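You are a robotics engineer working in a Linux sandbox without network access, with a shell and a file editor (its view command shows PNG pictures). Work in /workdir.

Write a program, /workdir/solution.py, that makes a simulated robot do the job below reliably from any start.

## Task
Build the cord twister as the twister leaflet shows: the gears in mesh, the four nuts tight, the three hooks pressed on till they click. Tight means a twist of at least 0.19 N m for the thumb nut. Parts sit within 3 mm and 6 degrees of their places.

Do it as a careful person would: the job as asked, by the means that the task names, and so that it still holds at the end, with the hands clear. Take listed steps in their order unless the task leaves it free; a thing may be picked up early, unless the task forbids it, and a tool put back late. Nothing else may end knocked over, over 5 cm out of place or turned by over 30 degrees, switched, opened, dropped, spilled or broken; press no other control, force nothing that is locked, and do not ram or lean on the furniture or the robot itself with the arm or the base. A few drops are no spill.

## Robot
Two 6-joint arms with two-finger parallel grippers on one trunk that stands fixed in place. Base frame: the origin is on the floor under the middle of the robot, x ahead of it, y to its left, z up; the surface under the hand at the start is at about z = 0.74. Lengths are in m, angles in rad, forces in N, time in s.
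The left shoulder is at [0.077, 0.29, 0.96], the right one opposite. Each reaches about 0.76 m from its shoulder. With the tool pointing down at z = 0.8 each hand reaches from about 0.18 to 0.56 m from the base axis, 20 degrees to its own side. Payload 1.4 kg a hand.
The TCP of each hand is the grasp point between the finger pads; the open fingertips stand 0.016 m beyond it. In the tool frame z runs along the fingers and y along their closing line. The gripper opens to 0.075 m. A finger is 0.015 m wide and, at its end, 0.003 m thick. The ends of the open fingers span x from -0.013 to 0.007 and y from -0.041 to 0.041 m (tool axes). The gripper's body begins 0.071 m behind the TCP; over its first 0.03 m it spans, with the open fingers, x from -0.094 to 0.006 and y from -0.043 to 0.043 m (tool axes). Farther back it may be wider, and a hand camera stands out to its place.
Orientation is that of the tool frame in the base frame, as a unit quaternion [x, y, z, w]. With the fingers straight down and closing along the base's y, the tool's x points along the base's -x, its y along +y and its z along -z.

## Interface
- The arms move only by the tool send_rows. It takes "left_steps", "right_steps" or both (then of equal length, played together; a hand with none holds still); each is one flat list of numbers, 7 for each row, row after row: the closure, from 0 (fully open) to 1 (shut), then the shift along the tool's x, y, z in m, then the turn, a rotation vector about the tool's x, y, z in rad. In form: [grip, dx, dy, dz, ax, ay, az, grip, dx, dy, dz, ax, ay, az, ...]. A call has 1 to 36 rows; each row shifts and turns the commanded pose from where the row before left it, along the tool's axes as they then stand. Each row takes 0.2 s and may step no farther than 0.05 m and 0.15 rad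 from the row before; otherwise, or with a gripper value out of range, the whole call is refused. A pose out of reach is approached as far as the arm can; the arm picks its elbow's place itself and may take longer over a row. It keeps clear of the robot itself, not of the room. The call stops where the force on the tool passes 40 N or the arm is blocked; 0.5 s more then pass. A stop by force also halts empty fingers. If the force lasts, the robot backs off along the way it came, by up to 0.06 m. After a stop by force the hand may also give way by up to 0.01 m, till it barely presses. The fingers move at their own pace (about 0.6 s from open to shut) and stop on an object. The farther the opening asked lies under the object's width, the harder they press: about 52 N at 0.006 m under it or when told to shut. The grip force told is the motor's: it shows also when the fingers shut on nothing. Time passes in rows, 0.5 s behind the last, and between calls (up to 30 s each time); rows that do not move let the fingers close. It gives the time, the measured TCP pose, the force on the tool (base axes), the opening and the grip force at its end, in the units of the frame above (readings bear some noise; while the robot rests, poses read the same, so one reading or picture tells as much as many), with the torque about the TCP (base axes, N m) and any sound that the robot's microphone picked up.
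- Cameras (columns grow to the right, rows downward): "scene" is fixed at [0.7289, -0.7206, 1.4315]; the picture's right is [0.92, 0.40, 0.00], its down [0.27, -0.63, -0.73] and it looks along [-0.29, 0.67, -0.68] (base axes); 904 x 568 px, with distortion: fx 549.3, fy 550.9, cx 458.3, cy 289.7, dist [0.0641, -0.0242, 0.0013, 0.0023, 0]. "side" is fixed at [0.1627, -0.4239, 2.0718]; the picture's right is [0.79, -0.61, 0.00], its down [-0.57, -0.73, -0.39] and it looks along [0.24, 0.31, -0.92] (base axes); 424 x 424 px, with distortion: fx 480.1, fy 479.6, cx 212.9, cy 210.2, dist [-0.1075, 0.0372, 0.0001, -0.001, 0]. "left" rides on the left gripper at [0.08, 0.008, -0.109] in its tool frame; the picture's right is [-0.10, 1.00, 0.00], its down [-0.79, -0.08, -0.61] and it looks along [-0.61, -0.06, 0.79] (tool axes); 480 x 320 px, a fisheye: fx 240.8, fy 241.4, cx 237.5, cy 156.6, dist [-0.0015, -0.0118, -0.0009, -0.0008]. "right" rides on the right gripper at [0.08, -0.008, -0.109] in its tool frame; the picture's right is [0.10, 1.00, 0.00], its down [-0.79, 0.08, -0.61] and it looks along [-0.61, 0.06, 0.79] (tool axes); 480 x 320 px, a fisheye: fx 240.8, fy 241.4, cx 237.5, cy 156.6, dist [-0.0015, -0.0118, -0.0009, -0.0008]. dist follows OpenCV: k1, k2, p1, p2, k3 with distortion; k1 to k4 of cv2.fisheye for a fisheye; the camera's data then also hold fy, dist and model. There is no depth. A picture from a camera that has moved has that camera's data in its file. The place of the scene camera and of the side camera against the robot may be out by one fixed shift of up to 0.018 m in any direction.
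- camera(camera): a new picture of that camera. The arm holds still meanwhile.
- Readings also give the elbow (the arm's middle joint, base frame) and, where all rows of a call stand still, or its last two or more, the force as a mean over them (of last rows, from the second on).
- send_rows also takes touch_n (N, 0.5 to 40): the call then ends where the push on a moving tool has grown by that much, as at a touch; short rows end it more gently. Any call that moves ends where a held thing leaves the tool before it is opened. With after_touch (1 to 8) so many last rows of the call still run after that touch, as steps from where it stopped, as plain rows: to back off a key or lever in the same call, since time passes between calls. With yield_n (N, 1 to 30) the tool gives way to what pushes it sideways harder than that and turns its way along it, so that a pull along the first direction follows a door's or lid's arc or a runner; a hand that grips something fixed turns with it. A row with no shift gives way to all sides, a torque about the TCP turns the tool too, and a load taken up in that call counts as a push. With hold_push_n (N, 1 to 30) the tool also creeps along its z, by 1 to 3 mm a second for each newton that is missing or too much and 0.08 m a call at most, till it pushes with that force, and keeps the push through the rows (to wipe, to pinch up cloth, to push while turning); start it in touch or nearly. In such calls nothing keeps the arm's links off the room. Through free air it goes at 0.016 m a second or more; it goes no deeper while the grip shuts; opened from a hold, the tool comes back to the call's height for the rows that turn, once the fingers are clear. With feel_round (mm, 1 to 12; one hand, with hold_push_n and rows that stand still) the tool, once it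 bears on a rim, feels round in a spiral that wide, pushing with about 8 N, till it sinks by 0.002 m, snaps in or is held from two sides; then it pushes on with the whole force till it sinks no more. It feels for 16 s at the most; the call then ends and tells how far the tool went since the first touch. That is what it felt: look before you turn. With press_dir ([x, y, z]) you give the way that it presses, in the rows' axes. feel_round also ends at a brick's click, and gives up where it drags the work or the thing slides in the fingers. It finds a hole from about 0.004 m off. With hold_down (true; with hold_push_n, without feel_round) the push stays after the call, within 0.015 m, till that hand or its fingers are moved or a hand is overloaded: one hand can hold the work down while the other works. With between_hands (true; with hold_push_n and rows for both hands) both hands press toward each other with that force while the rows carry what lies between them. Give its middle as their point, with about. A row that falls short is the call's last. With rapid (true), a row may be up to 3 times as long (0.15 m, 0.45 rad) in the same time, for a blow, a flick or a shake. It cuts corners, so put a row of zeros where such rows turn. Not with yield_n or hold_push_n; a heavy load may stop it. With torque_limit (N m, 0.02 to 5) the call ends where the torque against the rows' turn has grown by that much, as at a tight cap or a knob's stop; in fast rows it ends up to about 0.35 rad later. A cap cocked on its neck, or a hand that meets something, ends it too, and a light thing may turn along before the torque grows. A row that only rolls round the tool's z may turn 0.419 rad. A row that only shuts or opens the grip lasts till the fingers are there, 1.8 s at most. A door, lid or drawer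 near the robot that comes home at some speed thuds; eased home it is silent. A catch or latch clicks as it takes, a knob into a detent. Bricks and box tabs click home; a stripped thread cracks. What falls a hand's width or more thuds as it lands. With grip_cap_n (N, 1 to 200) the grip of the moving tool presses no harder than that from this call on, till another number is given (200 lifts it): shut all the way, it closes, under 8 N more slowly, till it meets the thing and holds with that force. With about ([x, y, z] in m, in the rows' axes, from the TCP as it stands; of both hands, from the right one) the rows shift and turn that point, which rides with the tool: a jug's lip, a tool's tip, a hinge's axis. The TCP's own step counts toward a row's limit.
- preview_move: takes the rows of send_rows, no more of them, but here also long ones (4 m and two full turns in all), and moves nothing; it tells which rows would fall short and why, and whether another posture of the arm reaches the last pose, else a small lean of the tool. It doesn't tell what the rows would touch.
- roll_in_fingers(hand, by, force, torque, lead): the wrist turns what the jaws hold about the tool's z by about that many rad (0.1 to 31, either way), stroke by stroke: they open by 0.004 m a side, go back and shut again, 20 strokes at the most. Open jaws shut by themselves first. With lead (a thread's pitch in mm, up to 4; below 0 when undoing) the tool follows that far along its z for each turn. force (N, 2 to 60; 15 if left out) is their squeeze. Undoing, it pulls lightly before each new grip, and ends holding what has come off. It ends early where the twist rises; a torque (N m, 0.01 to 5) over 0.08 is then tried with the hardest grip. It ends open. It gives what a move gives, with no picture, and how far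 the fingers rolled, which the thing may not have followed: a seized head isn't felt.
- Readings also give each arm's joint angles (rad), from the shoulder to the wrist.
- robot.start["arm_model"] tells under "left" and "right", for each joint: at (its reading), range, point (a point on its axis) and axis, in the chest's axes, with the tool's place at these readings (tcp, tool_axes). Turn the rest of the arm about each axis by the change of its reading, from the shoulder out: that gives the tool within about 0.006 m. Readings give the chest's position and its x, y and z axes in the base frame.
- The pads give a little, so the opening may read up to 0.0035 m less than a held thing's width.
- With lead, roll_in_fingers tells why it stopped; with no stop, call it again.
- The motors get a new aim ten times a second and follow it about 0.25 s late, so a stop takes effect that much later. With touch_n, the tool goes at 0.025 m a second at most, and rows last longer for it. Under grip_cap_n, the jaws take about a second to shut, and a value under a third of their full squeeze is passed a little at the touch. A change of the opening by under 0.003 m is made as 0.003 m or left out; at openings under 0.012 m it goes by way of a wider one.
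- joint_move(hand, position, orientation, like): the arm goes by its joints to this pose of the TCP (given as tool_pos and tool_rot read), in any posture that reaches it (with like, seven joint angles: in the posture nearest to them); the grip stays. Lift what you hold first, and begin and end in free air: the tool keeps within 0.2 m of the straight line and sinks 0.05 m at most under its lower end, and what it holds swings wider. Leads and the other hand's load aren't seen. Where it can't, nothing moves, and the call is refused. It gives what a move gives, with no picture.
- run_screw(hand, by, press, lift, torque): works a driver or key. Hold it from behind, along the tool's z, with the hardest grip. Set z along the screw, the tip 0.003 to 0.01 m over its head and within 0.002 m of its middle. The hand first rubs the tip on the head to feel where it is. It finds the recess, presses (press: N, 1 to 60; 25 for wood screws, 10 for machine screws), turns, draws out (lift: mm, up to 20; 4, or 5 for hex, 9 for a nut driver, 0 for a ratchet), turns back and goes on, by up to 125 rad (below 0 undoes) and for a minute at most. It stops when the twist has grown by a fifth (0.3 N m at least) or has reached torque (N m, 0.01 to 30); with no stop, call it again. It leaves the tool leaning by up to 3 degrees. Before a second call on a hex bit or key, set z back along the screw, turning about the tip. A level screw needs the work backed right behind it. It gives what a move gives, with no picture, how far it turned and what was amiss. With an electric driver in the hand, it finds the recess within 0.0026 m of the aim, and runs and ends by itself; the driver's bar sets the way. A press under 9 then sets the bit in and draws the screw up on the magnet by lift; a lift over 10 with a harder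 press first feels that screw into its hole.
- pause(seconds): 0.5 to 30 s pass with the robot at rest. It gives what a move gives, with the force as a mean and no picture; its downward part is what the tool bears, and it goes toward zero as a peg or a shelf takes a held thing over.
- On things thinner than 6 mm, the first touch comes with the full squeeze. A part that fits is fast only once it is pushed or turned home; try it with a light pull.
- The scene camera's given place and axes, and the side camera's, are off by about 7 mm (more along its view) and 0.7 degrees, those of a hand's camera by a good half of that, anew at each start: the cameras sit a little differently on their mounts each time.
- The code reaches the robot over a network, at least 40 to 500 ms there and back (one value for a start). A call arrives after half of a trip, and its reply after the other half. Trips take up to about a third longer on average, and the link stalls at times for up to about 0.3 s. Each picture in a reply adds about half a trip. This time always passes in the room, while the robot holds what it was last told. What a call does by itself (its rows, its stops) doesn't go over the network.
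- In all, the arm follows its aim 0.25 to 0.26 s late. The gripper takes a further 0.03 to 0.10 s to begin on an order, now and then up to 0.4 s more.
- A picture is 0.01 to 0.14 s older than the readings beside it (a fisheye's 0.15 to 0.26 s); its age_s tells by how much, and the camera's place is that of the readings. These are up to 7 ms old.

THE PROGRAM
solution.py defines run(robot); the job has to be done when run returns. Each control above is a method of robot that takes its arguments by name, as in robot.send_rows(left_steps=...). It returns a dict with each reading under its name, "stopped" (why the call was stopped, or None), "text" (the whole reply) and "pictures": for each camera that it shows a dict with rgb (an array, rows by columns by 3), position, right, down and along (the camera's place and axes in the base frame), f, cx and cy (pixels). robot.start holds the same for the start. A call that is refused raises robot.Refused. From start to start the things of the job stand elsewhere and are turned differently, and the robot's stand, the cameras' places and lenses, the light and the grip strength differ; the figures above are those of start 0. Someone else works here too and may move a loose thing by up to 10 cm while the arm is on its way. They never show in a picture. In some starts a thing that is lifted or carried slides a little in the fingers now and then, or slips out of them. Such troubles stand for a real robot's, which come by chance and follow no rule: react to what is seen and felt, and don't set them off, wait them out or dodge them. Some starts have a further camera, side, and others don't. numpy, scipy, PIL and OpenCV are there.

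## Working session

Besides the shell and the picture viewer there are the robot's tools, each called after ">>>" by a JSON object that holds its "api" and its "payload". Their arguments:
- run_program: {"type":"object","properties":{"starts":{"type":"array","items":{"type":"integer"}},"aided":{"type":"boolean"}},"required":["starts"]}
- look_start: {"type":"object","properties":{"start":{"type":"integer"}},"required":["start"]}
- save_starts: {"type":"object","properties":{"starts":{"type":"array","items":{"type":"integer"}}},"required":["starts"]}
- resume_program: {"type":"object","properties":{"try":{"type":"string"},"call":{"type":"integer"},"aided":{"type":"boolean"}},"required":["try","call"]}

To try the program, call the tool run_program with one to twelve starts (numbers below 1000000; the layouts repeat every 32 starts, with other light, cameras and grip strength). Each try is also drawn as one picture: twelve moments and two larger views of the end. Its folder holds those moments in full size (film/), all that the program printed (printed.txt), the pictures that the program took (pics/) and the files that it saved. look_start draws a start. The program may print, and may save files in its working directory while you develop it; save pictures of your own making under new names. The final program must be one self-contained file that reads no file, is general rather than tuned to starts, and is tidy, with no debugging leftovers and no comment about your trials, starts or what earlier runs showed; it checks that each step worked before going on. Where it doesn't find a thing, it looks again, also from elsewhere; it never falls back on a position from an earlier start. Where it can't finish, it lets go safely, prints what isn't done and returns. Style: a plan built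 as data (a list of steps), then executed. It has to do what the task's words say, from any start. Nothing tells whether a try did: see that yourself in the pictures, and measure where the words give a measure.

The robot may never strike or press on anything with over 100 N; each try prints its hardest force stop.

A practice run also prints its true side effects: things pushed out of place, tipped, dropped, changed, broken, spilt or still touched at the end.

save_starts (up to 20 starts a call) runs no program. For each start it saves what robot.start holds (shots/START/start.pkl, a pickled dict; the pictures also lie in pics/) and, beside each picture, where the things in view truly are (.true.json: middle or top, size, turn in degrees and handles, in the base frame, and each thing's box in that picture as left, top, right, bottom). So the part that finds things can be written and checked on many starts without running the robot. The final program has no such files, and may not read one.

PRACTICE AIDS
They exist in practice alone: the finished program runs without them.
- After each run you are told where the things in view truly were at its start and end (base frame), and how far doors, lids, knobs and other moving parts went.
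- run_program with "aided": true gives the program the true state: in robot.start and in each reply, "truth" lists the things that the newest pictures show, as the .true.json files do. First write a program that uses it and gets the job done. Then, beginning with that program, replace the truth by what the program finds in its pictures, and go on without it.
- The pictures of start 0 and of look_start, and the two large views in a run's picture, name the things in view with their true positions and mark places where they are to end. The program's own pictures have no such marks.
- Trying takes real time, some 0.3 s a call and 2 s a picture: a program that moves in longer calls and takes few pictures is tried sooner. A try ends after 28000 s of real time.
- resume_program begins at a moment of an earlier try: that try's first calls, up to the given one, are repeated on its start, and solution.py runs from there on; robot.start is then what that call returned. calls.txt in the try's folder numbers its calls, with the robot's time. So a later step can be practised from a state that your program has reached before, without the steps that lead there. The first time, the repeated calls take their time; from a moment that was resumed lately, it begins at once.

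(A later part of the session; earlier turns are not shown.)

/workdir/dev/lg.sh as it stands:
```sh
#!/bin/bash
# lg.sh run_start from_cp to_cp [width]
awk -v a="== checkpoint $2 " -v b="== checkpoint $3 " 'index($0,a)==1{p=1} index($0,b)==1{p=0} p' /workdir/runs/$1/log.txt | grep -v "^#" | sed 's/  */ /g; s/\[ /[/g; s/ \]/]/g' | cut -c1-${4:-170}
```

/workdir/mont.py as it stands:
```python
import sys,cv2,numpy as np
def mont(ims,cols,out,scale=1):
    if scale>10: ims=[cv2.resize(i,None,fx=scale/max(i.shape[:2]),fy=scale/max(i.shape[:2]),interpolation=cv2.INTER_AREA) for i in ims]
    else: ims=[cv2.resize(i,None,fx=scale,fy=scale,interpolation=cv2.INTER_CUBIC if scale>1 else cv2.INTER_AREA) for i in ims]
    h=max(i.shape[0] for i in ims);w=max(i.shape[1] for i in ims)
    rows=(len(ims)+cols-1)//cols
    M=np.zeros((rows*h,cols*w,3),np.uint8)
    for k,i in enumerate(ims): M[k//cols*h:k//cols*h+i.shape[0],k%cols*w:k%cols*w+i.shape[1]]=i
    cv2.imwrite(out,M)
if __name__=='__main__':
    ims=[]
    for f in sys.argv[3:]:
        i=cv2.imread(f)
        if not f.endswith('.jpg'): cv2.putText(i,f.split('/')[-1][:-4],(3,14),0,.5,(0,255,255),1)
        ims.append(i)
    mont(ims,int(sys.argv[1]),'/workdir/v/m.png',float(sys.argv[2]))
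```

```bash
cd /workdir && cat dev/t70.py; cat src/a_head.py | sed -n 1,40p
```

```text
exec(open('/workdir/dev/mock.py').read())
def fake_pick(c,part,move):
    h=move.hand;h.width=move.width-.0015;h.gap=0;c.take(h,part,inverse(move.pick)@part.frame);print(f' [pick {part.kind.name[:5]} {h.side[0]} w{move.width*1e3:.0f} a{dg(np.arctan2(h.load.frame[0,2]*-1,-h.load.frame[2,2]),0):.0f} c{move.cost:.0f}]',end='')
def fake_down(c,h,tool,way):
    p=h.part;p.frame=tool@h.load.frame;h.load=h.part=None;h.raking=False;c.parts.append(p);h.gap=OPENING;print(f' [down {local(c,p)}]',end='')
def fake_push(c,p,push):
    P,T,sh=push;P.hand.tried.append(T);sh=sh*min(1,.045/np.linalg.norm(sh));p.frame=shifted(p.frame,sh)
    low=apply(p.frame,p.shape.skin)[:,2].min();p.frame=shifted(p.frame,UP*min(0,bench_level(c.base,p.middle)-low))
    print(f' {p.kind.name[-4:]}>{local(c,p)}{P.hand.side[0]}{"R" if P.hand.part else "f"}{np.linalg.norm(push[2])*1e3:.0f}'.replace(', ',','),end='',flush=True)
def fake_regain(c):
    for h in c.hands:
        if h.part: c.put_away(h)
M.Handler.pick=fake_pick;M.Handler.set_down=fake_down;M.Fetcher.push=fake_push;M.Handler.regain=fake_regain;M.Finder.look_anew=lambda c,p:None
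for a in sys.argv[1:]:
    cell=mock(int(a)) if int(a)<32 else undump(f'/workdir/runs/036_start{a}/cp_2.pkl')
    for h in cell.hands: h.raking=False
    print(a,end='');t0=time.time();cell.gather();print(f' {time.time()-t0:.0f}s LEFT',[(p.kind.name,local(cell,p),m and round(m.cost)) for p,m in cell.shaded()])
"""Builds the cord twister with two arms, guided by the hand cameras."""
import copy
import functools
import itertools

import cv2
import numpy as np
from scipy.linalg import block_diag
from scipy.ndimage import map_coordinates
from scipy.spatial import ConvexHull
from scipy.spatial.transform import Rotation

MM = 0.001
DEG = np.pi / 180
UP = np.array([0.0, 0.0, 1.0])


class Trouble(Exception):
    """A step did not work out; the message says what was seen or felt."""


# ---------------------------------------------------------------- poses

def unit(v):
    v = np.asarray(v, float)
    return v / (np.linalg.norm(v, axis=-1, keepdims=True) + 1e-12)


def wrap(angle, period=2 * np.pi):
    return (angle + period / 2) % period - period / 2


def turn(vector):
    """Rotation matrices of rotation vectors."""
    vector = np.array(vector, float)
    if vector.ndim == 1:
        return cv2.Rodrigues(vector)[0]
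    return Rotation.from_rotvec(vector.reshape(-1, 3)).as_matrix().reshape(vector.shape + (3,))
```

```bash
cd /workdir && cat > solution.py <<'EOF'
LIMIT=1900
STOP=4
exec(open('/workdir/dev/h.py').read())
EOF
```

```text
(no output)
```

>>> {"api": "run_program", "payload": {"starts": [33,56,60,59,62,47,35,51,53,61], "aided": true}}

```text
start 33: the program ran to its end; ended at 793 s after 337 calls; force stops 0; side effects: none; picture: runs/038_start33/film.png
truly, at the start (base frame, m): drive gear middle [0.491, 0.324, 0.783], turned 89.0 degrees; small gear middle [0.565, 0.24, 0.8], turned -90.0 degrees; small gear middle [0.505, 0.24, 0.8], turned -90.0 degrees; small gear middle [0.445, 0.24, 0.8], turned -90.0 degrees; spacer middle [0.678, -0.055, 0.766], turned -59.0 degrees; spacer middle [0.4, 0.15, 0.766], turned -174.0 degrees; spacer middle [0.552, -0.27, 0.758], turned -140.0 degrees; spacer middle [0.417, -0.247, 0.766], turned 1.0 degrees; gear cover middle [0.622, -0.157, 0.775], turned -90.0 degrees; thumb nut middle [0.424, -0.018, 0.755], turned -80.0 degrees; thumb nut middle [0.709, 0.029, 0.755], turned 118.0 degrees; thumb nut middle [0.516, -0.15, 0.755], turned 26.0 degrees; thumb nut middle [0.387, -0.147, 0.755], turned 90.0 degrees; strand hook middle [0.642, 0.39, 0.75], turned 8.0 degrees; strand hook middle [0.507, 0.408, 0.75], turned 169.0 degrees; strand hook middle [0.693, 0.242, 0.756], turned -20.0 degrees
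truly, at the end (base frame, m): drive gear middle [0.59, 0.065, 0.791], turned 71.0 degrees; small gear middle [0.565, 0.24, 0.8], turned -90.0 degrees; small gear middle [0.505, 0.24, 0.8], turned -90.0 degrees; small gear middle [0.445, 0.24, 0.8], turned -90.0 degrees; spacer middle [0.678, -0.055, 0.766], turned -59.0 degrees; spacer middle [0.4, 0.15, 0.766], turned -174.0 degrees; spacer middle [0.552, -0.27, 0.758], turned -140.0 degrees; spacer middle [0.417, -0.247, 0.766], turned 1.0 degrees; gear cover middle [0.622, -0.157, 0.775], turned -90.0 degrees; thumb nut middle [0.424, -0.018, 0.755], turned -80.0 degrees; thumb nut middle [0.708, 0.005, 0.755], turned 164.0 degrees; thumb nut middle [0.516, -0.15, 0.755], turned 26.0 degrees; thumb nut middle [0.387, -0.147, 0.755], turned 90.0 degrees; strand hook middle [0.573, 0.454, 0.749], turned 32.0 degrees; strand hook middle [0.507, 0.408, 0.75], turned 168.0 degrees; strand hook middle [0.69, 0.259, 0.756], turned -19.0 degrees
#155 fetch the parts from behind the base: the fingers closed to 15 mm on the drive gear
left 19 mesh small gear 1 nopush nopush rake push push nopush push nopush x W ear jig calls 337 real 887 cpu 155 MB 471

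start 56: the program ran to its end; ended at 821 s after 426 calls; force stops 0; side effects: none; picture: runs/038_start56/film.png
truly, at the start (base frame, m): drive gear middle [0.453, 0.345, 0.783], turned -42.0 degrees; small gear middle [0.565, 0.24, 0.8], turned -90.0 degrees; small gear middle [0.505, 0.24, 0.8], turned -90.0 degrees; small gear middle [0.445, 0.24, 0.8], turned -90.0 degrees; spacer middle [0.39, 0.094, 0.766], turned -139.0 degrees; spacer middle [0.386, -0.01, 0.766], turned -77.0 degrees; spacer middle [0.482, -0.144, 0.766], turned 31.0 degrees; spacer middle [0.491, -0.309, 0.758], turned 19.0 degrees; gear cover middle [0.622, -0.157, 0.775], turned -90.0 degrees; thumb nut middle [0.373, -0.077, 0.752], turned -85.0 degrees; thumb nut middle [0.432, -0.124, 0.755], turned -90.0 degrees; thumb nut middle [0.445, -0.299, 0.747], turned -11.0 degrees; thumb nut middle [0.613, -0.269, 0.75], turned -121.0 degrees; strand hook middle [0.712, 0.28, 0.756], turned -107.0 degrees; strand hook middle [0.717, 0.104, 0.75], turned -53.0 degrees; strand hook middle [0.384, 0.188, 0.75], turned 91.0 degrees
truly, at the end (base frame, m): drive gear middle [0.591, 0.065, 0.791], turned -122.0 degrees; small gear middle [0.565, 0.24, 0.8], turned -90.0 degrees; small gear middle [0.505, 0.24, 0.8], turned -90.0 degrees; small gear middle [0.445, 0.24, 0.8], turned -90.0 degrees; spacer middle [0.39, 0.094, 0.766], turned -139.0 degrees; spacer middle [0.386, -0.01, 0.766], turned -77.0 degrees; spacer middle [0.482, -0.144, 0.766], turned 31.0 degrees; spacer middle [0.491, -0.309, 0.758], turned 19.0 degrees; gear cover middle [0.622, -0.157, 0.775], turned -90.0 degrees; thumb nut middle [0.373, -0.077, 0.752], turned -85.0 degrees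; thumb nut middle [0.432, -0.124, 0.755], turned -90.0 degrees; thumb nut middle [0.445, -0.299, 0.747], turned -11.0 degrees; thumb nut middle [0.613, -0.269, 0.75], turned -121.0 degrees; strand hook middle [0.71, 0.298, 0.757], turned -81.0 degrees; strand hook middle [0.683, 0.433, 0.748], turned -87.0 degrees; strand hook middle [0.384, 0.188, 0.75], turned 91.0 degrees
#357 set the drive gear in: the drive gear sits askew in the fingers
left 19 mesh small gear 1 push rake rake rake rake rake rake rake ear jig W ear jig x W ear jig calls 426 real 940 cpu 157 MB 477

start 60: the program ran to its end; ended at 648 s after 275 calls; force stops 0; side effects: none; picture: runs/038_start60/film.png
truly, at the start (base frame, m): drive gear middle [0.473, 0.436, 0.783], turned 41.0 degrees; small gear middle [0.565, 0.29, 0.8], turned -90.0 degrees; small gear middle [0.505, 0.29, 0.8], turned -90.0 degrees; small gear middle [0.445, 0.29, 0.8], turned -90.0 degrees; spacer middle [0.387, 0.002, 0.766], turned -46.0 degrees; spacer middle [0.685, 0.008, 0.766], turned 64.0 degrees; spacer middle [0.537, -0.222, 0.758], turned 0.0 degrees; spacer middle [0.493, -0.25, 0.758], turned -43.0 degrees; gear cover middle [0.622, -0.107, 0.775], turned -90.0 degrees; thumb nut middle [0.43, 0.031, 0.755], turned -143.0 degrees; thumb nut middle [0.504, -0.061, 0.755], turned 33.0 degrees; thumb nut middle [0.526, -0.137, 0.755], turned -10.0 degrees; thumb nut middle [0.451, -0.13, 0.755], turned 78.0 degrees; strand hook middle [0.694, 0.381, 0.756], turned -143.0 degrees; strand hook middle [0.702, 0.43, 0.756], turned -102.0 degrees; strand hook middle [0.685, 0.063, 0.756], turned -9.0 degrees
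truly, at the end (base frame, m): drive gear middle [0.59, 0.115, 0.791], turned -153.0 degrees; small gear middle [0.565, 0.29, 0.8], turned -90.0 degrees; small gear middle [0.505, 0.29, 0.8], turned -90.0 degrees; small gear middle [0.445, 0.29, 0.8], turned -90.0 degrees; spacer middle [0.387, 0.002, 0.766], turned -46.0 degrees; spacer middle [0.685, 0.008, 0.766], turned 64.0 degrees; spacer middle [0.537, -0.222, 0.758], turned 0.0 degrees; spacer middle [0.493, -0.25, 0.758], turned -43.0 degrees; gear cover middle [0.622, -0.107, 0.775], turned -90.0 degrees; thumb nut middle [0.43, 0.031, 0.755], turned -143.0 degrees; thumb nut middle [0.504, -0.061, 0.755], turned 33.0 degrees; thumb nut middle [0.526, -0.137, 0.755], turned -10.0 degrees; thumb nut middle [0.451, -0.13, 0.755], turned 78.0 degrees; strand hook middle [0.646, 0.405, 0.769], turned 49.0 degrees; strand hook middle [0.702, 0.43, 0.756], turned -102.0 degrees; strand hook middle [0.527, -0.006, 0.757], turned 10.0 degrees
left 19 mesh small gear 1 push push rake rake rake push ear calls 275 real 765 cpu 135 MB 460

start 59: the program ran to its end; ended at 1677 s after 865 calls; force stops 0; side effects: none; picture: runs/038_start59/film.png
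truly, at the start (base frame, m): drive gear middle [0.377, 0.158, 0.775], turned 0.0 degrees; small gear middle [0.565, 0.19, 0.8], turned -90.0 degrees; small gear middle [0.505, 0.19, 0.8], turned -90.0 degrees; small gear middle [0.445, 0.19, 0.8], turned -90.0 degrees; spacer middle [0.736, -0.047, 0.748], turned -93.0 degrees; spacer middle [0.437, -0.1, 0.766], turned 2.0 degrees; spacer middle [0.583, -0.378, 0.758], turned 105.0 degrees; spacer middle [0.433, -0.373, 0.758], turned 49.0 degrees; gear cover middle [0.622, -0.207, 0.775], turned -90.0 degrees; thumb nut middle [0.392, -0.12, 0.755], turned 150.0 degrees; thumb nut middle [0.376, -0.048, 0.748], turned 70.0 degrees; thumb nut middle [0.714, -0.213, 0.755], turned 45.0 degrees; thumb nut middle [0.532, -0.38, 0.747], turned 174.0 degrees; strand hook middle [0.702, 0.201, 0.756], turned -175.0 degrees; strand hook middle [0.714, 0.063, 0.759], turned 140.0 degrees; strand hook middle [0.433, 0.263, 0.756], turned -126.0 degrees
truly, at the end (base frame, m): drive gear middle [0.591, 0.015, 0.791], turned -7.0 degrees; small gear middle [0.565, 0.19, 0.8], turned -90.0 degrees; small gear middle [0.505, 0.19, 0.8], turned -90.0 degrees; small gear middle [0.445, 0.19, 0.8], turned -90.0 degrees; spacer middle [0.737, -0.275, 0.748], turned -88.0 degrees; spacer middle [0.437, -0.1, 0.766], turned 2.0 degrees; spacer middle [0.583, -0.378, 0.758], turned 105.0 degrees; spacer middle [0.433, -0.373, 0.758], turned 49.0 degrees; gear cover middle [0.619, -0.208, 0.775], turned -90.0 degrees; thumb nut middle [0.392, -0.12, 0.755], turned 150.0 degrees; thumb nut middle [0.376, -0.048, 0.748], turned 70.0 degrees; thumb nut middle [0.724, -0.361, 0.747], turned 146.0 degrees; thumb nut middle [0.532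, -0.38, 0.747], turned 174.0 degrees; strand hook middle [0.679, 0.211, 0.757], turned -150.0 degrees; strand hook middle [0.722, 0.362, 0.748], turned 102.0 degrees; strand hook middle [0.434, 0.263, 0.756], turned -126.0 degrees
#699 set the drive gear in: the drive gear does not go into its place
left 19 mesh small gear 1 push nopush rake push push rake rake rake rake push push push push push push x W x x x ear x x x x x x x x x x W x x x x x ear jig calls 865 real 1780 cpu 269 MB 542

start 62: the program ran to its end; ended at 788 s after 315 calls; force stops 0; side effects: none; picture: runs/038_start62/film.png
truly, at the start (base frame, m): drive gear middle [0.475, 0.174, 0.783], turned -10.0 degrees; small gear middle [0.615, 0.24, 0.8], turned -90.0 degrees; small gear middle [0.555, 0.24, 0.8], turned -90.0 degrees; small gear middle [0.495, 0.24, 0.8], turned -90.0 degrees; spacer middle [0.438, -0.041, 0.766], turned -124.0 degrees; spacer middle [0.756, 0.016, 0.766], turned 16.0 degrees; spacer middle [0.633, -0.327, 0.758], turned 127.0 degrees; spacer middle [0.509, -0.292, 0.758], turned 157.0 degrees; gear cover middle [0.672, -0.157, 0.775], turned -90.0 degrees; thumb nut middle [0.423, 0.039, 0.752], turned -85.0 degrees; thumb nut middle [0.422, -0.1, 0.747], turned -120.0 degrees; thumb nut middle [0.444, -0.218, 0.755], turned -179.0 degrees; thumb nut middle [0.505, -0.147, 0.755], turned -142.0 degrees; strand hook middle [0.636, 0.191, 0.756], turned -52.0 degrees; strand hook middle [0.569, 0.39, 0.75], turned -27.0 degrees; strand hook middle [0.478, 0.386, 0.756], turned -38.0 degrees
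truly, at the end (base frame, m): drive gear middle [0.64, 0.065, 0.791], turned 4.0 degrees; small gear middle [0.615, 0.24, 0.8], turned -90.0 degrees; small gear middle [0.555, 0.24, 0.8], turned -90.0 degrees; small gear middle [0.495, 0.24, 0.8], turned -90.0 degrees; spacer middle [0.438, -0.041, 0.766], turned -124.0 degrees; spacer middle [0.695, -0.043, 0.756], turned 127.0 degrees; spacer middle [0.633, -0.327, 0.758], turned 127.0 degrees; spacer middle [0.509, -0.292, 0.758], turned 157.0 degrees; gear cover middle [0.672, -0.158, 0.775], turned -90.0 degrees; thumb nut middle [0.423, 0.039, 0.752], turned -85.0 degrees; thumb nut middle [0.422, -0.1, 0.747], turned -120.0 degrees; thumb nut middle [0.444, -0.218, 0.755], turned -179.0 degrees; thumb nut middle [0.505, -0.147, 0.755], turned -142.0 degrees; strand hook middle [0.636, 0.191, 0.756], turned -52.0 degrees; strand hook middle [0.569, 0.39, 0.75], turned -27.0 degrees; strand hook middle [0.478, 0.386, 0.756], turned -38.0 degrees
left 19 mesh small gear 1 nopush rake rake rake rake rake push x W ear jig calls 315 real 802 cpu 120 MB 485

start 47: the program ran to its end; ended at 670 s after 318 calls; force stops 0; side effects: none; picture: runs/038_start47/film.png
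truly, at the start (base frame, m): drive gear middle [0.499, 0.369, 0.783], turned 21.0 degrees; small gear middle [0.565, 0.29, 0.8], turned -90.0 degrees; small gear middle [0.505, 0.29, 0.8], turned -90.0 degrees; small gear middle [0.445, 0.29, 0.8], turned -90.0 degrees; spacer middle [0.411, 0.215, 0.766], turned -27.0 degrees; spacer middle [0.458, 0.028, 0.766], turned -74.0 degrees; spacer middle [0.457, -0.09, 0.766], turned -43.0 degrees; spacer middle [0.403, -0.143, 0.766], turned 8.0 degrees; gear cover middle [0.622, -0.107, 0.775], turned -90.0 degrees; thumb nut middle [0.388, -0.058, 0.755], turned 162.0 degrees; thumb nut middle [0.607, 0.0, 0.755], turned -10.0 degrees; thumb nut middle [0.505, -0.282, 0.747], turned 164.0 degrees; thumb nut middle [0.376, -0.234, 0.747], turned 171.0 degrees; strand hook middle [0.55, 0.462, 0.748], turned 102.0 degrees; strand hook middle [0.71, 0.294, 0.756], turned -102.0 degrees; strand hook middle [0.724, 0.17, 0.75], turned 135.0 degrees
truly, at the end (base frame, m): drive gear middle [0.59, 0.115, 0.791], turned -64.0 degrees; small gear middle [0.565, 0.29, 0.8], turned -90.0 degrees; small gear middle [0.505, 0.29, 0.8], turned -90.0 degrees; small gear middle [0.445, 0.29, 0.8], turned -90.0 degrees; spacer middle [0.411, 0.215, 0.766], turned -27.0 degrees; spacer middle [0.458, 0.028, 0.766], turned -74.0 degrees; spacer middle [0.457, -0.09, 0.766], turned -43.0 degrees; spacer middle [0.403, -0.143, 0.766], turned 8.0 degrees; gear cover middle [0.622, -0.107, 0.775], turned -90.0 degrees; thumb nut middle [0.388, -0.058, 0.755], turned 162.0 degrees; thumb nut middle [0.607, 0.0, 0.755], turned -10.0 degrees; thumb nut middle [0.505, -0.282, 0.747], turned 164.0 degrees; thumb nut middle [0.376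, -0.234, 0.747], turned 171.0 degrees; strand hook middle [0.622, 0.475, 0.748], turned 118.0 degrees; strand hook middle [0.716, 0.363, 0.756], turned -63.0 degrees; strand hook middle [0.736, 0.349, 0.748], turned -17.0 degrees
#190 fetch the parts from behind the base: the fingers closed to 0 mm on the drive gear
left 19 mesh small gear 1 push push push push push push rake x W x ear jig calls 318 real 767 cpu 132 MB 459

start 35: the program ran to its end; ended at 652 s after 281 calls; force stops 0; side effects: none; picture: runs/038_start35/film.png
truly, at the start (base frame, m): drive gear middle [0.637, 0.4, 0.783], turned -104.0 degrees; small gear middle [0.565, 0.29, 0.8], turned -90.0 degrees; small gear middle [0.505, 0.29, 0.8], turned -90.0 degrees; small gear middle [0.445, 0.29, 0.8], turned -90.0 degrees; spacer middle [0.392, -0.043, 0.766], turned -81.0 degrees; spacer middle [0.366, 0.138, 0.748], turned 89.0 degrees; spacer middle [0.435, -0.28, 0.758], turned -43.0 degrees; spacer middle [0.398, -0.273, 0.758], turned -54.0 degrees; gear cover middle [0.622, -0.107, 0.775], turned -90.0 degrees; thumb nut middle [0.695, 0.074, 0.755], turned -175.0 degrees; thumb nut middle [0.675, -0.012, 0.755], turned -162.0 degrees; thumb nut middle [0.44, -0.219, 0.748], turned -152.0 degrees; thumb nut middle [0.553, -0.259, 0.747], turned -162.0 degrees; strand hook middle [0.536, 0.348, 0.756], turned -112.0 degrees; strand hook middle [0.443, 0.152, 0.756], turned -154.0 degrees; strand hook middle [0.404, 0.322, 0.756], turned 47.0 degrees
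truly, at the end (base frame, m): drive gear middle [0.59, 0.115, 0.791], turned -161.0 degrees; small gear middle [0.565, 0.29, 0.8], turned -90.0 degrees; small gear middle [0.505, 0.29, 0.8], turned -90.0 degrees; small gear middle [0.445, 0.29, 0.8], turned -90.0 degrees; spacer middle [0.392, -0.043, 0.766], turned -81.0 degrees; spacer middle [0.366, 0.138, 0.748], turned 89.0 degrees; spacer middle [0.435, -0.28, 0.758], turned -43.0 degrees; spacer middle [0.398, -0.273, 0.758], turned -54.0 degrees; gear cover middle [0.622, -0.107, 0.775], turned -90.0 degrees; thumb nut middle [0.636, 0.0, 0.755], turned -123.0 degrees; thumb nut middle [0.675, -0.012, 0.755], turned -162.0 degrees; thumb nut middle [0.439, -0.219, 0.748], turned -152.0 degrees; thumb nut middle [0.553, -0.259, 0.747], turned -162.0 degrees; strand hook middle [0.536, 0.348, 0.756], turned -112.0 degrees; strand hook middle [0.443, 0.152, 0.756], turned -154.0 degrees; strand hook middle [0.404, 0.322, 0.756], turned 47.0 degrees
left 19 mesh small gear 1 push rake push rake x W ear calls 281 real 736 cpu 117 MB 452

start 51: the program ran to its end; ended at 702 s after 307 calls; force stops 0; side effects: none; picture: runs/038_start51/film.png
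truly, at the start (base frame, m): drive gear middle [0.72, 0.399, 0.775], turned -68.0 degrees; small gear middle [0.565, 0.29, 0.8], turned -90.0 degrees; small gear middle [0.505, 0.29, 0.8], turned -90.0 degrees; small gear middle [0.445, 0.29, 0.8], turned -90.0 degrees; spacer middle [0.361, -0.019, 0.748], turned -86.0 degrees; spacer middle [0.374, -0.055, 0.758], turned -111.0 degrees; spacer middle [0.51, -0.141, 0.766], turned 76.0 degrees; spacer middle [0.461, -0.194, 0.766], turned -78.0 degrees; gear cover middle [0.622, -0.107, 0.775], turned -90.0 degrees; thumb nut middle [0.422, 0.075, 0.755], turned -2.0 degrees; thumb nut middle [0.478, -0.009, 0.755], turned -173.0 degrees; thumb nut middle [0.501, -0.098, 0.755], turned -96.0 degrees; thumb nut middle [0.453, -0.241, 0.747], turned 152.0 degrees; strand hook middle [0.379, 0.212, 0.756], turned 84.0 degrees; strand hook middle [0.711, 0.142, 0.756], turned -115.0 degrees; strand hook middle [0.367, 0.429, 0.761], turned -8.0 degrees
truly, at the end (base frame, m): drive gear middle [0.59, 0.115, 0.791], turned -142.0 degrees; small gear middle [0.565, 0.29, 0.8], turned -90.0 degrees; small gear middle [0.505, 0.29, 0.8], turned -90.0 degrees; small gear middle [0.445, 0.29, 0.8], turned -90.0 degrees; spacer middle [0.361, -0.019, 0.748], turned -86.0 degrees; spacer middle [0.374, -0.055, 0.758], turned -111.0 degrees; spacer middle [0.51, -0.141, 0.766], turned 77.0 degrees; spacer middle [0.461, -0.194, 0.766], turned -78.0 degrees; gear cover middle [0.622, -0.107, 0.775], turned -90.0 degrees; thumb nut middle [0.422, 0.075, 0.755], turned -2.0 degrees; thumb nut middle [0.478, -0.009, 0.755], turned -173.0 degrees; thumb nut middle [0.501, -0.098, 0.755], turned -96.0 degrees; thumb nut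 middle [0.453, -0.241, 0.747], turned 152.0 degrees; strand hook middle [0.379, 0.212, 0.756], turned 84.0 degrees; strand hook middle [0.649, 0.51, 0.749], turned -73.0 degrees; strand hook middle [0.367, 0.429, 0.761], turned -8.0 degrees
left 19 mesh small gear 1 push rake rake rake rake rake ear jig W ear jig calls 307 real 788 cpu 127 MB 474

start 53: the program ran to its end; ended at 843 s after 424 calls; force stops 0; side effects: twister drive on the floor; picture: runs/038_start53/film.png
truly, at the start (base frame, m): drive gear middle [0.412, 0.215, 0.783], turned 71.0 degrees; small gear middle [0.565, 0.29, 0.8], turned -90.0 degrees; small gear middle [0.505, 0.29, 0.8], turned -90.0 degrees; small gear middle [0.445, 0.29, 0.8], turned -90.0 degrees; spacer middle [0.367, 0.154, 0.748], turned -90.0 degrees; spacer middle [0.423, 0.046, 0.766], turned -32.0 degrees; spacer middle [0.367, -0.103, 0.748], turned -92.0 degrees; spacer middle [0.407, -0.161, 0.766], turned 47.0 degrees; gear cover middle [0.622, -0.107, 0.775], turned -90.0 degrees; thumb nut middle [0.714, 0.12, 0.755], turned -24.0 degrees; thumb nut middle [0.373, 0.107, 0.752], turned 62.0 degrees; thumb nut middle [0.623, -0.282, 0.747], turned 83.0 degrees; thumb nut middle [0.571, -0.223, 0.747], turned -37.0 degrees; strand hook middle [0.703, 0.356, 0.756], turned -153.0 degrees; strand hook middle [0.583, 0.223, 0.756], turned 11.0 degrees; strand hook middle [0.38, 0.276, 0.756], turned 54.0 degrees
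truly, at the end (base frame, m): drive gear middle [-0.066, 0.301, 0.023], turned 65.0 degrees; small gear middle [0.565, 0.29, 0.8], turned -90.0 degrees; small gear middle [0.505, 0.29, 0.8], turned -90.0 degrees; small gear middle [0.445, 0.29, 0.8], turned -90.0 degrees; spacer middle [0.367, 0.154, 0.748], turned -90.0 degrees; spacer middle [0.423, 0.046, 0.766], turned -33.0 degrees; spacer middle [0.367, -0.103, 0.748], turned -92.0 degrees; spacer middle [0.407, -0.161, 0.766], turned 47.0 degrees; gear cover middle [0.622, -0.107, 0.775], turned -90.0 degrees; thumb nut middle [0.714, 0.12, 0.755], turned -24.0 degrees; thumb nut middle [0.373, 0.107, 0.752], turned 62.0 degrees; thumb nut middle [0.623, -0.282, 0.747], turned 83.0 degrees; thumb nut middle [0.571, -0.223, 0.747], turned -37.0 degrees; strand hook middle [0.703, 0.356, 0.756], turned -153.0 degrees; strand hook middle [0.583, 0.223, 0.756], turned 11.0 degrees; strand hook middle [0.38, 0.276, 0.756], turned 54.0 degrees
#170 fetch the parts from behind the base: the fingers closed to 0 mm on the drive gear
#231 fetch the parts from behind the base: a drive gear is nowhere to be seen
#279 fetch the parts from behind the base: a drive gear is nowhere to be seen
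#327 fetch the parts from behind the base: a drive gear is nowhere to be seen
#375 fetch the parts from behind the base: a drive gear is nowhere to be seen
#423 fetch the parts from behind the base: a drive gear is nowhere to be seen
left 21 fetch the parts from behind the base push calls 424 real 787 cpu 125 MB 466

start 61: the program ran to its end; ended at 518 s after 223 calls; force stops 0; side effects: none; picture: runs/038_start61/film.png
truly, at the start (base frame, m): drive gear middle [0.494, 0.389, 0.767], turned 110.0 degrees; small gear middle [0.465, 0.24, 0.8], turned -90.0 degrees; small gear middle [0.405, 0.24, 0.8], turned -90.0 degrees; small gear middle [0.345, 0.24, 0.8], turned -90.0 degrees; spacer middle [0.63, -0.114, 0.758], turned -10.0 degrees; spacer middle [0.597, 0.13, 0.766], turned -168.0 degrees; spacer middle [0.365, -0.257, 0.766], turned 169.0 degrees; spacer middle [0.483, -0.283, 0.748], turned -5.0 degrees; gear cover middle [0.522, -0.157, 0.775], turned -90.0 degrees; thumb nut middle [0.307, 0.21, 0.755], turned 101.0 degrees; thumb nut middle [0.308, 0.03, 0.755], turned 117.0 degrees; thumb nut middle [0.506, -0.335, 0.747], turned 108.0 degrees; thumb nut middle [0.524, -0.251, 0.755], turned -140.0 degrees; strand hook middle [0.398, 0.199, 0.756], turned -82.0 degrees; strand hook middle [0.514, 0.199, 0.756], turned -106.0 degrees; strand hook middle [0.56, 0.45, 0.749], turned -87.0 degrees
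truly, at the end (base frame, m): drive gear middle [0.49, 0.065, 0.791], turned -169.0 degrees; small gear middle [0.465, 0.24, 0.8], turned -90.0 degrees; small gear middle [0.405, 0.24, 0.8], turned -90.0 degrees; small gear middle [0.345, 0.24, 0.8], turned -90.0 degrees; spacer middle [0.63, -0.114, 0.758], turned -10.0 degrees; spacer middle [0.597, 0.13, 0.766], turned -168.0 degrees; spacer middle [0.365, -0.257, 0.766], turned 169.0 degrees; spacer middle [0.483, -0.283, 0.748], turned -5.0 degrees; gear cover middle [0.522, -0.157, 0.775], turned -90.0 degrees; thumb nut middle [0.307, 0.21, 0.755], turned 101.0 degrees; thumb nut middle [0.308, 0.03, 0.755], turned 117.0 degrees; thumb nut middle [0.506, -0.335, 0.747], turned 108.0 degrees; thumb nut middle [0.524, -0.251, 0.755], turned -140.0 degrees; strand hook middle [0.398, 0.199, 0.756], turned -82.0 degrees; strand hook middle [0.465, 0.194, 0.756], turned -91.0 degrees; strand hook middle [0.56, 0.45, 0.749], turned -87.0 degrees
left 19 mesh small gear 1 push ear calls 223 real 688 cpu 150 MB 467
```

```bash
cd /workdir; mkdir -p bak/09 && cp src/*.py bak/09/; dev/lg.sh 038_start53 2 3 200 | head -40; echo; grep -B22 -m1 "fingers closed to 0" runs/038_start53/log.txt | cut -c1-170
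```

```text
== checkpoint 2 call 161 fetch the parts from behind the base real 506 cpu 98 MB 466
 PLAN thumb nut at [722. 125. 755.] spots 0 0.2s -> None
 PLAN thumb nut at [722. 125. 755.] spots 0 0.2s -> None
 PLAN hook at [709. 368. 756.] spots 0 0.0s -> None
 PLAN hook at [709. 368. 756.] spots 0 0.0s -> None
 PUSH thumb nut at [124. 3. -23.] 3s left gap 0.075 tilt 54.0 q [-20. 80. 36. 10. 12. 37.] by [0. 45. 0.] rod None
 PLAN drive gear at [417. 220. 783.] spots 3 0.5s -> left cost -0.1 w 7 tilt 45>45 final True to [597. 121. 828.]
 track48 DRIVE_GEAR sc 0.71 sh 1.00 moved [1.2 -0.6 -0.5]mm [0.2 0.1 0.1]deg sd [0.9 0.4 0.5] at [418.2 219.4 747.4]
 track49 DRIVE_GEAR sc 0.68 sh 1.00 moved [-0.5 -0.3 -0.2]mm [-0. -0.2 0.]deg sd [0.7 0.3 0.3] at [417.7 219.1 747.3]
 track50 DRIVE_GEAR sc 0.62 sh 1.00 moved [-0.4 -0.1 0.5]mm [0. 0. -0.]deg sd [0.7 0.2 0.2] at [417.3 219. 747.8]
!!! fetch the parts from behind the base: the fingers closed to 0 mm on the drive gear
 IDENT ov[51, 52] drive gear at [401. 244. 775.] asked [417. 220. 778.] sc 0.06 tilt 59.0 head 2.0 3.3s TRUE [-467. 57. -752.] tilt 54 yaw 65.0
!!! fetch the parts from behind the base: a drive gear is nowhere to be seen
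!!! fetch the parts from behind the base: a drive gear is nowhere to be seen
!!! fetch the parts from behind the base: a drive gear is nowhere to be seen
!!! fetch the parts from behind the base: a drive gear is nowhere to be seen
!!! fetch the parts from behind the base: a drive gear is nowhere to be seen
== checkpoint 2e call 423

#160 t=360.5 send_rows l 25  p=[695.3 387.4 863.6] F=[-0.6, 0.0, 0.3] T=[0.01, -0.02, -0.01] w=75.0 g=0.0 
#161 camera left
  IDENT ov[46, 47] hook at [709. 368. 757.] asked [707. 369. 756.] sc 0.62 tilt 91.0 head -61.0 3.2s TRUE [ -6. -12.  -1.] tilt 90 yaw -153.0
== checkpoint 2 call 161 fetch the parts from behind the base real 506 cpu 98 MB 466
  PLAN thumb nut at [722. 125. 755.] spots 0 0.2s -> None
  PLAN thumb nut at [722. 125. 755.] spots 0 0.2s -> None
  PLAN hook at [709. 368. 756.] spots 0 0.0s -> None
  PLAN hook at [709. 368. 756.] spots 0 0.0s -> None
  PUSH thumb nut at [124.   3. -23.] 3s left gap 0.075 tilt 54.0 q [-20.  80.  36.  10.  12.  37.] by [ 0. 45.  0.] rod None
  PLAN drive gear at [417. 220. 783.] spots 3 0.5s -> left cost -0.1 w 7 tilt 45>45 final True to [597. 121. 828.]
#162 t=372.0 send_rows l 17  p=[406.6 215.4 857.3] F=[1.0, 0.8, -0.2] T=[-0.02, 0.06, 0.0] w=17.2 g=0.2 
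#163 camera left
    track48 DRIVE_GEAR sc 0.71 sh 1.00 moved [ 1.2 -0.6 -0.5]mm [0.2 0.1 0.1]deg sd [0.9 0.4 0.5] at [418.2 219.4 747.4]
#164 t=374.2 send_rows l 7  p=[408.  214.5 836.7] F=[0.3, 0.5, 1.1] T=[0.0, 0.0, 0.01] w=17.2 g=0.0 
#165 camera left
    track49 DRIVE_GEAR sc 0.68 sh 1.00 moved [-0.5 -0.3 -0.2]mm [-0.  -0.2  0. ]deg sd [0.7 0.3 0.3] at [417.7 219.1 747.3]
#166 t=376.3 send_rows l 6  p=[406.7 213.7 822.1] F=[-0.7, 0.6, 0.8] T=[-0.01, -0.01, 0.0] w=17.2 g=0.0 
#167 camera left
    track50 DRIVE_GEAR sc 0.62 sh 1.00 moved [-0.4 -0.1  0.5]mm [ 0.  0. -0.]deg sd [0.7 0.2 0.2] at [417.3 219.  747.8]
#168 t=378.5 send_rows l 3 {'grip_cap_n': 7} p=[406.9 213.7 821.9] F=[-0.3, -0.7, 0.2] T=[0.04, -0.02, -0.03] w=0.0 g=29.7 heard: thud, thud
#169 t=379.7 send_rows l 3 {'grip_cap_n': 200} p=[406.9 213.7 821.9] F=[-0.1, -0.8, 0.1] T=[-0.01, 0.0, 0.01] w=0.0 g=29.8 
#170 t=380.7 send_rows l 1  p=[406.9 213.7 821.9] F=[0.3, 0.2, -0.1] T=[0.01, 0.0, 0.04] w=17.0 g=0.1 
!!! fetch the parts from behind the base: the fingers closed to 0 mm on the drive gear
```

```bash
cd /workdir && grep -B22 -m1 "fingers closed to 0" runs/038_start47/log.txt | cut -c1-190; echo; grep -B22 -m1 "fingers closed to 15" runs/038_start33/log.txt | cut -c1-190
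```

```text
#177 t=419.1 send_rows l 22  p=[745.4 374.3 862.8] F=[-1.1, -0.3, 0.1] T=[-0.02, -0.01, -0.05] w=75.0 g=0.0 
#178 camera left
#179 t=425.0 send_rows l 25  p=[717.6 328.7 875.2] F=[1.5, 1.0, -0.3] T=[0.03, -0.02, 0.04] w=75.0 g=0.0 
#180 camera left
  IDENT ov[42, 43] hook at [745. 329. 749.] asked [752. 343. 748.] sc 0.65 tilt 92.0 head -138.0 3.5s TRUE [-5.  4. -0.] tilt 90 yaw -47.0
  PLAN hook at [745. 329. 748.] spots 0 0.0s -> None
  PLAN hook at [745. 329. 748.] spots 0 0.0s -> None
  PUSH hook at [152. 220. -30.] 2s left gap 0.075 tilt 54.0 q [-4. 75. 47.  5. 26. 18.] by [ 5. 19.  0.] rod None
  PLAN drive gear at [501. 368. 783.] spots 3 0.6s -> left cost -0.1 w 7 tilt 45>45 final True to [592. 110. 828.]
#181 t=435.6 send_rows l 16  p=[490.8 369.3 862.6] F=[0.4, -0.8, -0.9] T=[0.02, 0.03, -0.01] w=17.9 g=0.1 
#182 camera left
    track44 DRIVE_GEAR sc 0.70 sh 1.00 moved [-0.2  0.4 -0.2]mm [0.4 0.1 0.2]deg sd [1.  0.3 0.5] at [501.1 368.2 747.8]
#183 t=437.9 send_rows l 7  p=[491.3 369.9 843.4] F=[0.2, 0.3, -0.1] T=[-0.04, -0.01, 0.02] w=17.9 g=0.1 
#184 camera left
    track45 DRIVE_GEAR sc 0.70 sh 1.00 moved [-0.1 -1.  -0.6]mm [ 0.1 -0.1 -0. ]deg sd [0.8 0.2 0.3] at [501.  367.1 747.1]
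#185 t=440.0 send_rows l 6  p=[492.1 368.3 829.5] F=[-0.8, 0.5, 1.3] T=[-0.02, 0.01, -0.02] w=17.9 g=0.1 
#186 camera left
    track46 DRIVE_GEAR sc 0.65 sh 1.00 moved [ 0.  -0.9  0.2]mm [ 0. -0. -0.]deg sd [0.7 0.2 0.2] at [501.  366.2 747.3]
#187 t=441.4 send_rows l 3  p=[492.4 369.2 829.8] F=[-0.7, 0.6, 0.0] T=[-0.01, 0.0, 0.0] w=17.9 g=0.0 
#188 t=443.3 send_rows l 3 {'grip_cap_n': 7} p=[492.1 369.4 829.3] F=[-0.1, 0.5, 0.7] T=[0.03, 0.02, -0.01] w=0.0 g=0.1 
#189 t=444.5 send_rows l 3 {'grip_cap_n': 200} p=[492.1 369.4 829.3] F=[0.1, 0.3, -0.4] T=[-0.02, -0.02, -0.01] w=0.0 g=0.1 
#190 t=445.5 send_rows l 1  p=[492.2 369.7 829.3] F=[0.3, -0.3, 0.5] T=[0.0, -0.01, -0.06] w=17.0 g=0.0 
!!! fetch the parts from behind the base: the fingers closed to 0 mm on the drive gear

  PLAN thumb nut at [718.  32. 755.] spots 0 0.1s -> None
  PLAN thumb nut at [718.  32. 755.] spots 0 0.0s -> None
  PLAN hook at [650. 395. 749.] spots 0 0.0s -> None
  PLAN hook at [650. 395. 749.] spots 0 0.0s -> None
  PLAN hook at [701. 247. 757.] spots 0 0.0s -> None
  PLAN hook at [701. 247. 757.] spots 0 0.0s -> None
  PUSH thumb nut at [120. -36. -23.] 2s None
  PLAN drive gear at [567. 304. 771.] spots 3 0.9s -> left cost 3.0 w 7 tilt 21>5 final False to [398.  85. 762.]
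#145 t=353.7 send_rows l 10  p=[581.3 299.9 827.9] F=[-1.2, 1.2, -0.2] T=[0.0, 0.03, -0.04] w=17.4 g=0.0 
#146 camera left
    track32 DRIVE_GEAR sc 0.69 sh 1.00 moved [-2.7 -0.5  3. ]mm [ 0.3 -0.   0.8]deg sd [1.  0.2 1.3] at [535.5 302.8 753.9]
#147 t=356.6 send_rows l 7  p=[578.8 300.7 810.2] F=[-1.0, -0.4, 0.3] T=[0.04, 0.02, 0.0] w=17.4 g=0.0 
#148 camera left
    track33 DRIVE_GEAR sc 0.66 sh 1.00 moved [-0.3  0.4 -1.2]mm [ 0.  -0.1  0.1]deg sd [0.7 0.2 0.8] at [535.2 303.3 752.7]
#149 t=359.1 send_rows l 6  p=[578.4 300.2 794.8] F=[1.2, -0.7, -0.2] T=[-0.02, 0.07, -0.02] w=17.4 g=0.1 
#150 camera left
    track34 DRIVE_GEAR sc 0.54 sh 1.00 moved [-0.   0.1 -0.7]mm [-0.1 -0.   0. ]deg sd [0.6 0.2 0.6] at [535.2 303.4 752. ]
#151 t=361.1 send_rows l 3  p=[579.1 300.4 791.5] F=[1.2, 0.9, 0.8] T=[0.02, -0.01, 0.01] w=17.4 g=0.0 
#152 t=362.5 send_rows l 3  p=[578.6 299.9 790.8] F=[1.5, -0.5, 1.0] T=[0.0, 0.03, -0.01] w=17.4 g=0.1 
#153 t=364.2 send_rows l 3 {'grip_cap_n': 7} p=[578.7 300.  790.9] F=[-0.4, -0.2, 0.1] T=[0.01, -0.03, -0.04] w=15.1 g=9.0 
#154 t=365.6 send_rows l 3 {'grip_cap_n': 200} p=[579.5 299.5 792.1] F=[-1.9, -0.6, -0.8] T=[0.0, -0.02, -0.01] w=14.6 g=48.6 
#155 t=366.8 send_rows l 1  p=[578.1 299.5 791.2] F=[1.2, 0.2, -0.6] T=[0.0, -0.03, -0.01] w=24.4 g=0.0 
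!!! fetch the parts from behind the base: the fingers closed to 15 mm on the drive gear
```

```bash
cd /workdir && python mont.py 4 330 runs/038_start53/ov/050.jpg runs/038_start47/ov/046.jpg runs/038_start33/ov/034.jpg runs/038_start53/ov/049.jpg 2>&1 | tail -1; ls runs/038_start53/ov | tail -5; ls runs/038_start53/pics | sed -n 60,80p; grep -n "PLAN drive gear" -A14 runs/038_start5[16]/log.txt runs/038_start6[02]/log.txt runs/038_start35/log.txt | grep -E "PLAN drive|grip_cap|INSPECT" | cut -c1-210 | head -40
```

```text
048.jpg
049.jpg
050.jpg
051.jpg
052.jpg
072_left.png
074_left.json
074_left.png
077_left.json
077_left.png
079_left.json
079_left.png
082_left.json
082_left.png
084_left.json
084_left.png
087_left.json
087_left.png
091_right.json
091_right.png
093_right.json
093_right.png
096_right.json
096_right.png
098_right.json
098_right.png
runs/038_start51/log.txt:164:  PLAN drive gear at [718. 399. 775.] spots 2 0.4s -> left cost 0.3 w 7 tilt 45>45 final True to [587. 114. 828.]
runs/038_start51/log.txt-176-#150 t=346.5 send_rows l 3 {'grip_cap_n': 7} p=[716.4 401.7 821.5] F=[2.4, 0.3, 0.0] T=[-0.02, 0.03, -0.01] w=7.0 g=8.7 
runs/038_start51/log.txt-177-#151 t=347.9 send_rows l 3 {'grip_cap_n': 200} p=[716.9 402.1 822.4] F=[5.0, 0.5, 0.3] T=[0.01, 0.04, 0.02] w=6.5 g=54.4 
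runs/038_start51/log.txt:316:  PLAN drive gear at [467. 405. 771.] spots 0 0.7s -> left cost 0.5 w 54 tilt -4>50 final True to [587. 114. 756.]
runs/038_start51/log.txt-326-#259 t=613.0 send_rows l 3 {'grip_cap_n': 7} p=[475.9 407.9 783.8] F=[1.6, 1.0, 2.4] T=[0.02, 0.05, 0.01] w=53.5 g=7.1 
runs/038_start51/log.txt-327-#260 t=614.4 send_rows l 3 {'grip_cap_n': 200} p=[475.9 407.9 783.7] F=[0.2, 0.2, 1.1] T=[-0.02, 0.04, 0.01] w=52.7 g=51.2 
runs/038_start51/log.txt-330-  INSPECT ov66 sc 0.61 sh 0.96 moved [ 0.5 -0.   0.1]mm [-0.5  0.1 -0.5]deg at [33.1 -0.  35. ] tilt 54.4 TRUE [ 8.  1. -1.] tilt 54 yaw -59.0
runs/038_start56/log.txt:172:  PLAN drive gear at [456. 343. 783.] spots 3 0.6s -> left cost -0.0 w 7 tilt 45>45 final True to [593.  60. 828.]
runs/038_start56/log.txt-183-#157 t=317.5 send_rows l 3 {'grip_cap_n': 7} p=[449.  344.1 820. ] F=[0.7, 0.1, 0.4] T=[0.01, -0.01, -0.03] w=7.4 g=6.3 
runs/038_start56/log.txt-184-#158 t=318.7 send_rows l 3 {'grip_cap_n': 200} p=[449.  344.1 820. ] F=[-0.8, 0.1, -0.4] T=[-0.03, -0.03, 0.03] w=7.4 g=6.7 
runs/038_start56/log.txt:380:  PLAN drive gear at [458. 351. 771.] spots 0 0.4s -> left cost 0.4 w 54 tilt -9>45 final True to [593.  60. 756.]
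runs/038_start56/log.txt-391-#311 t=642.8 send_rows l 3 {'grip_cap_n': 7} p=[459.  353.6 780.2] F=[2.0, 0.3, -0.2] T=[-0.01, 0.0, 0.01] w=53.4 g=6.1 
runs/038_start56/log.txt-392-#312 t=643.9 send_rows l 3 {'grip_cap_n': 200} p=[459.1 353.6 780.2] F=[0.0, -0.7, 0.7] T=[0.0, 0.02, -0.01] w=52.8 g=48.2 
runs/038_start56/log.txt:488:  PLAN drive gear at [465. 352. 771.] spots 0 0.4s -> left cost 0.5 w 54 tilt -9>45 final True to [593.  60. 756.]
runs/038_start56/log.txt-498-#381 t=751.0 send_rows l 3 {'grip_cap_n': 7} p=[464.9 356.3 782.9] F=[-0.3, 0.0, 0.1] T=[0.02, -0.02, -0.03] w=53.4 g=6.4 
runs/038_start56/log.txt-499-#382 t=752.1 send_rows l 3 {'grip_cap_n': 200} p=[464.9 356.3 782.9] F=[0.8, 0.4, 2.6] T=[0.0, 0.02, 0.02] w=52.6 g=48.5 
runs/038_start56/log.txt-502-  INSPECT ov90 sc 0.55 sh 0.95 moved [-0.2  0.1 -0.3]mm [ 0.4 -0.2  0.7]deg at [29.2  0.1 38.8] tilt 53.5 TRUE [0. 3. 1.] tilt 54 yaw -47.0
runs/038_start60/log.txt:197:  PLAN drive gear at [468. 438. 775.] spots 3 0.5s -> left cost -0.0 w 7 tilt 45>45 final True to [588. 115. 828.]
runs/038_start60/log.txt-207-#173 t=395.1 send_rows l 3 {'grip_cap_n': 7} p=[469.1 436.3 826.4] F=[0.2, -0.6, 1.6] T=[-0.03, 0.07, 0.0] w=6.6 g=48.8 
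runs/038_start60/log.txt-208-#174 t=396.5 send_rows l 3 {'grip_cap_n': 200} p=[469.1 436.3 826.4] F=[0.8, 0.3, 0.7] T=[-0.01, 0.05, 0.01] w=6.6 g=48.6 
runs/038_start60/log.txt-211-  INSPECT ov40 sc 0.64 sh 0.93 moved [ 0.6  0.3 -0.3]mm [0.2 0.1 0.5]deg at [47.8  0.3 55.3] tilt 1.0 TRUE [ 3. -1.  0.] tilt 1 yaw 40.0
runs/038_start60/log.txt:305:  PLAN drive gear at [407. 178. 771.] spots 0 0.8s -> left cost 0.4 w 7 tilt -9>45 final True to [588. 115. 756.]
runs/038_start60/log.txt-316-#250 t=609.0 send_rows l 3 {'grip_cap_n': 7} p=[422.9 203.  797.2] F=[1.4, 0.7, 1.1] T=[0.01, -0.01, 0.01] w=7.2 g=10.2 
runs/038_start60/log.txt-317-#251 t=610.4 send_rows l 3 {'grip_cap_n': 200} p=[422.9 203.  797.2] F=[1.4, -0.7, -0.2] T=[0.02, 0.01, -0.03] w=7.2 g=9.9 
runs/038_start62/log.txt:166:  PLAN drive gear at [518. 122. 772.] spots 3 0.6s -> left cost 2.5 w 7 tilt 11>65 final True to [636.  69. 828.]
runs/038_start62/log.txt-176-#150 t=369.7 send_rows l 3 {'grip_cap_n': 7} p=[542.9  95.3 802.8] F=[3.1, -0.7, 0.9] T=[0.01, 0.01, 0.03] w=7.3 g=8.5 
runs/038_start62/log.txt-177-#151 t=371.2 send_rows l 3 {'grip_cap_n': 200} p=[543.   95.5 803. ] F=[-0.7, 0.1, -0.2] T=[0.0, 0.03, -0.03] w=6.6 g=55.0 
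runs/038_start62/log.txt-180-  INSPECT ov35 sc 0.66 sh 0.96 moved [-0.9  0.1 -0.9]mm [ 0.8 -0.2  0.3]deg at [59.5  0.1 35.9] tilt 56.4 TRUE [ 7. -3. -3.] tilt 56 yaw -7.0
runs/038_start62/log.txt:323:  PLAN drive gear at [494.  20. 771.] spots 0 0.2s -> left cost 0.7 w 7 tilt 21>75 final True to [636.  69. 756.]
runs/038_start62/log.txt-335-#264 t=694.0 send_rows l 3 {'grip_cap_n': 7} p=[515.    6.1 800.8] F=[1.8, -1.6, 1.3] T=[0.02, 0.02, 0.02] w=6.9 g=40.1 
runs/038_start62/log.txt-336-#265 t=695.5 send_rows l 3 {'grip_cap_n': 200} p=[515.    6.1 800.8] F=[1.4, -1.5, 0.0] T=[-0.03, 0.03, -0.02] w=6.9 g=40.4 
runs/038_start35/log.txt:168:  PLAN drive gear at [637. 402. 783.] spots 3 0.6s -> left cost -0.1 w 7 tilt 45>45 final True to [588. 117. 828.]
runs/038_start35/log.txt-178-#152 t=359.6 send_rows l 3 {'grip_cap_n': 7} p=[633.8 400.5 820.5] F=[-0.2, -0.5, 0.2] T=[0.03, 0.0, 0.02] w=7.0 g=8.8 
runs/038_start35/log.txt-179-#153 t=361.0 send_rows l 3 {'grip_cap_n': 200} p=[633.8 400.5 820.5] F=[1.3, 0.6, 0.5] T=[0.04, 0.0, 0.04] w=7.0 g=8.4 
runs/038_start35/log.txt-182-  INSPECT ov35 sc 0.64 sh 0.91 moved [-0.4  0.3 -0.4]mm [-0.4 -0.3 -0.3]deg at [46.1  0.3 56.4] tilt 0.4 TRUE [ 1. -5. -1.] tilt 0 yaw -104.0
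runs/038_start35/log.txt:276:  PLAN drive gear at [416.  55. 771.] spots 0 0.8s -> left cost 0.5 w 54 tilt -4>50 final True to [588. 117. 756.]
runs/038_start35/log.txt-288-#234 t=572.8 send_rows l 3 {'grip_cap_n': 7} p=[419.6  50.5 784.8] F=[-0.5, 1.4, 1.0] T=[-0.06, -0.02, -0.02] w=53.4 g=6.8 
runs/038_start35/log.txt-289-#235 t=574.2 send_rows l 3 {'grip_cap_n': 200} p=[419.3  50.8 784.2] F=[2.6, -0.6, -0.7] T=[-0.02, -0.02, 0.0] w=52.6 g=50.9 
```

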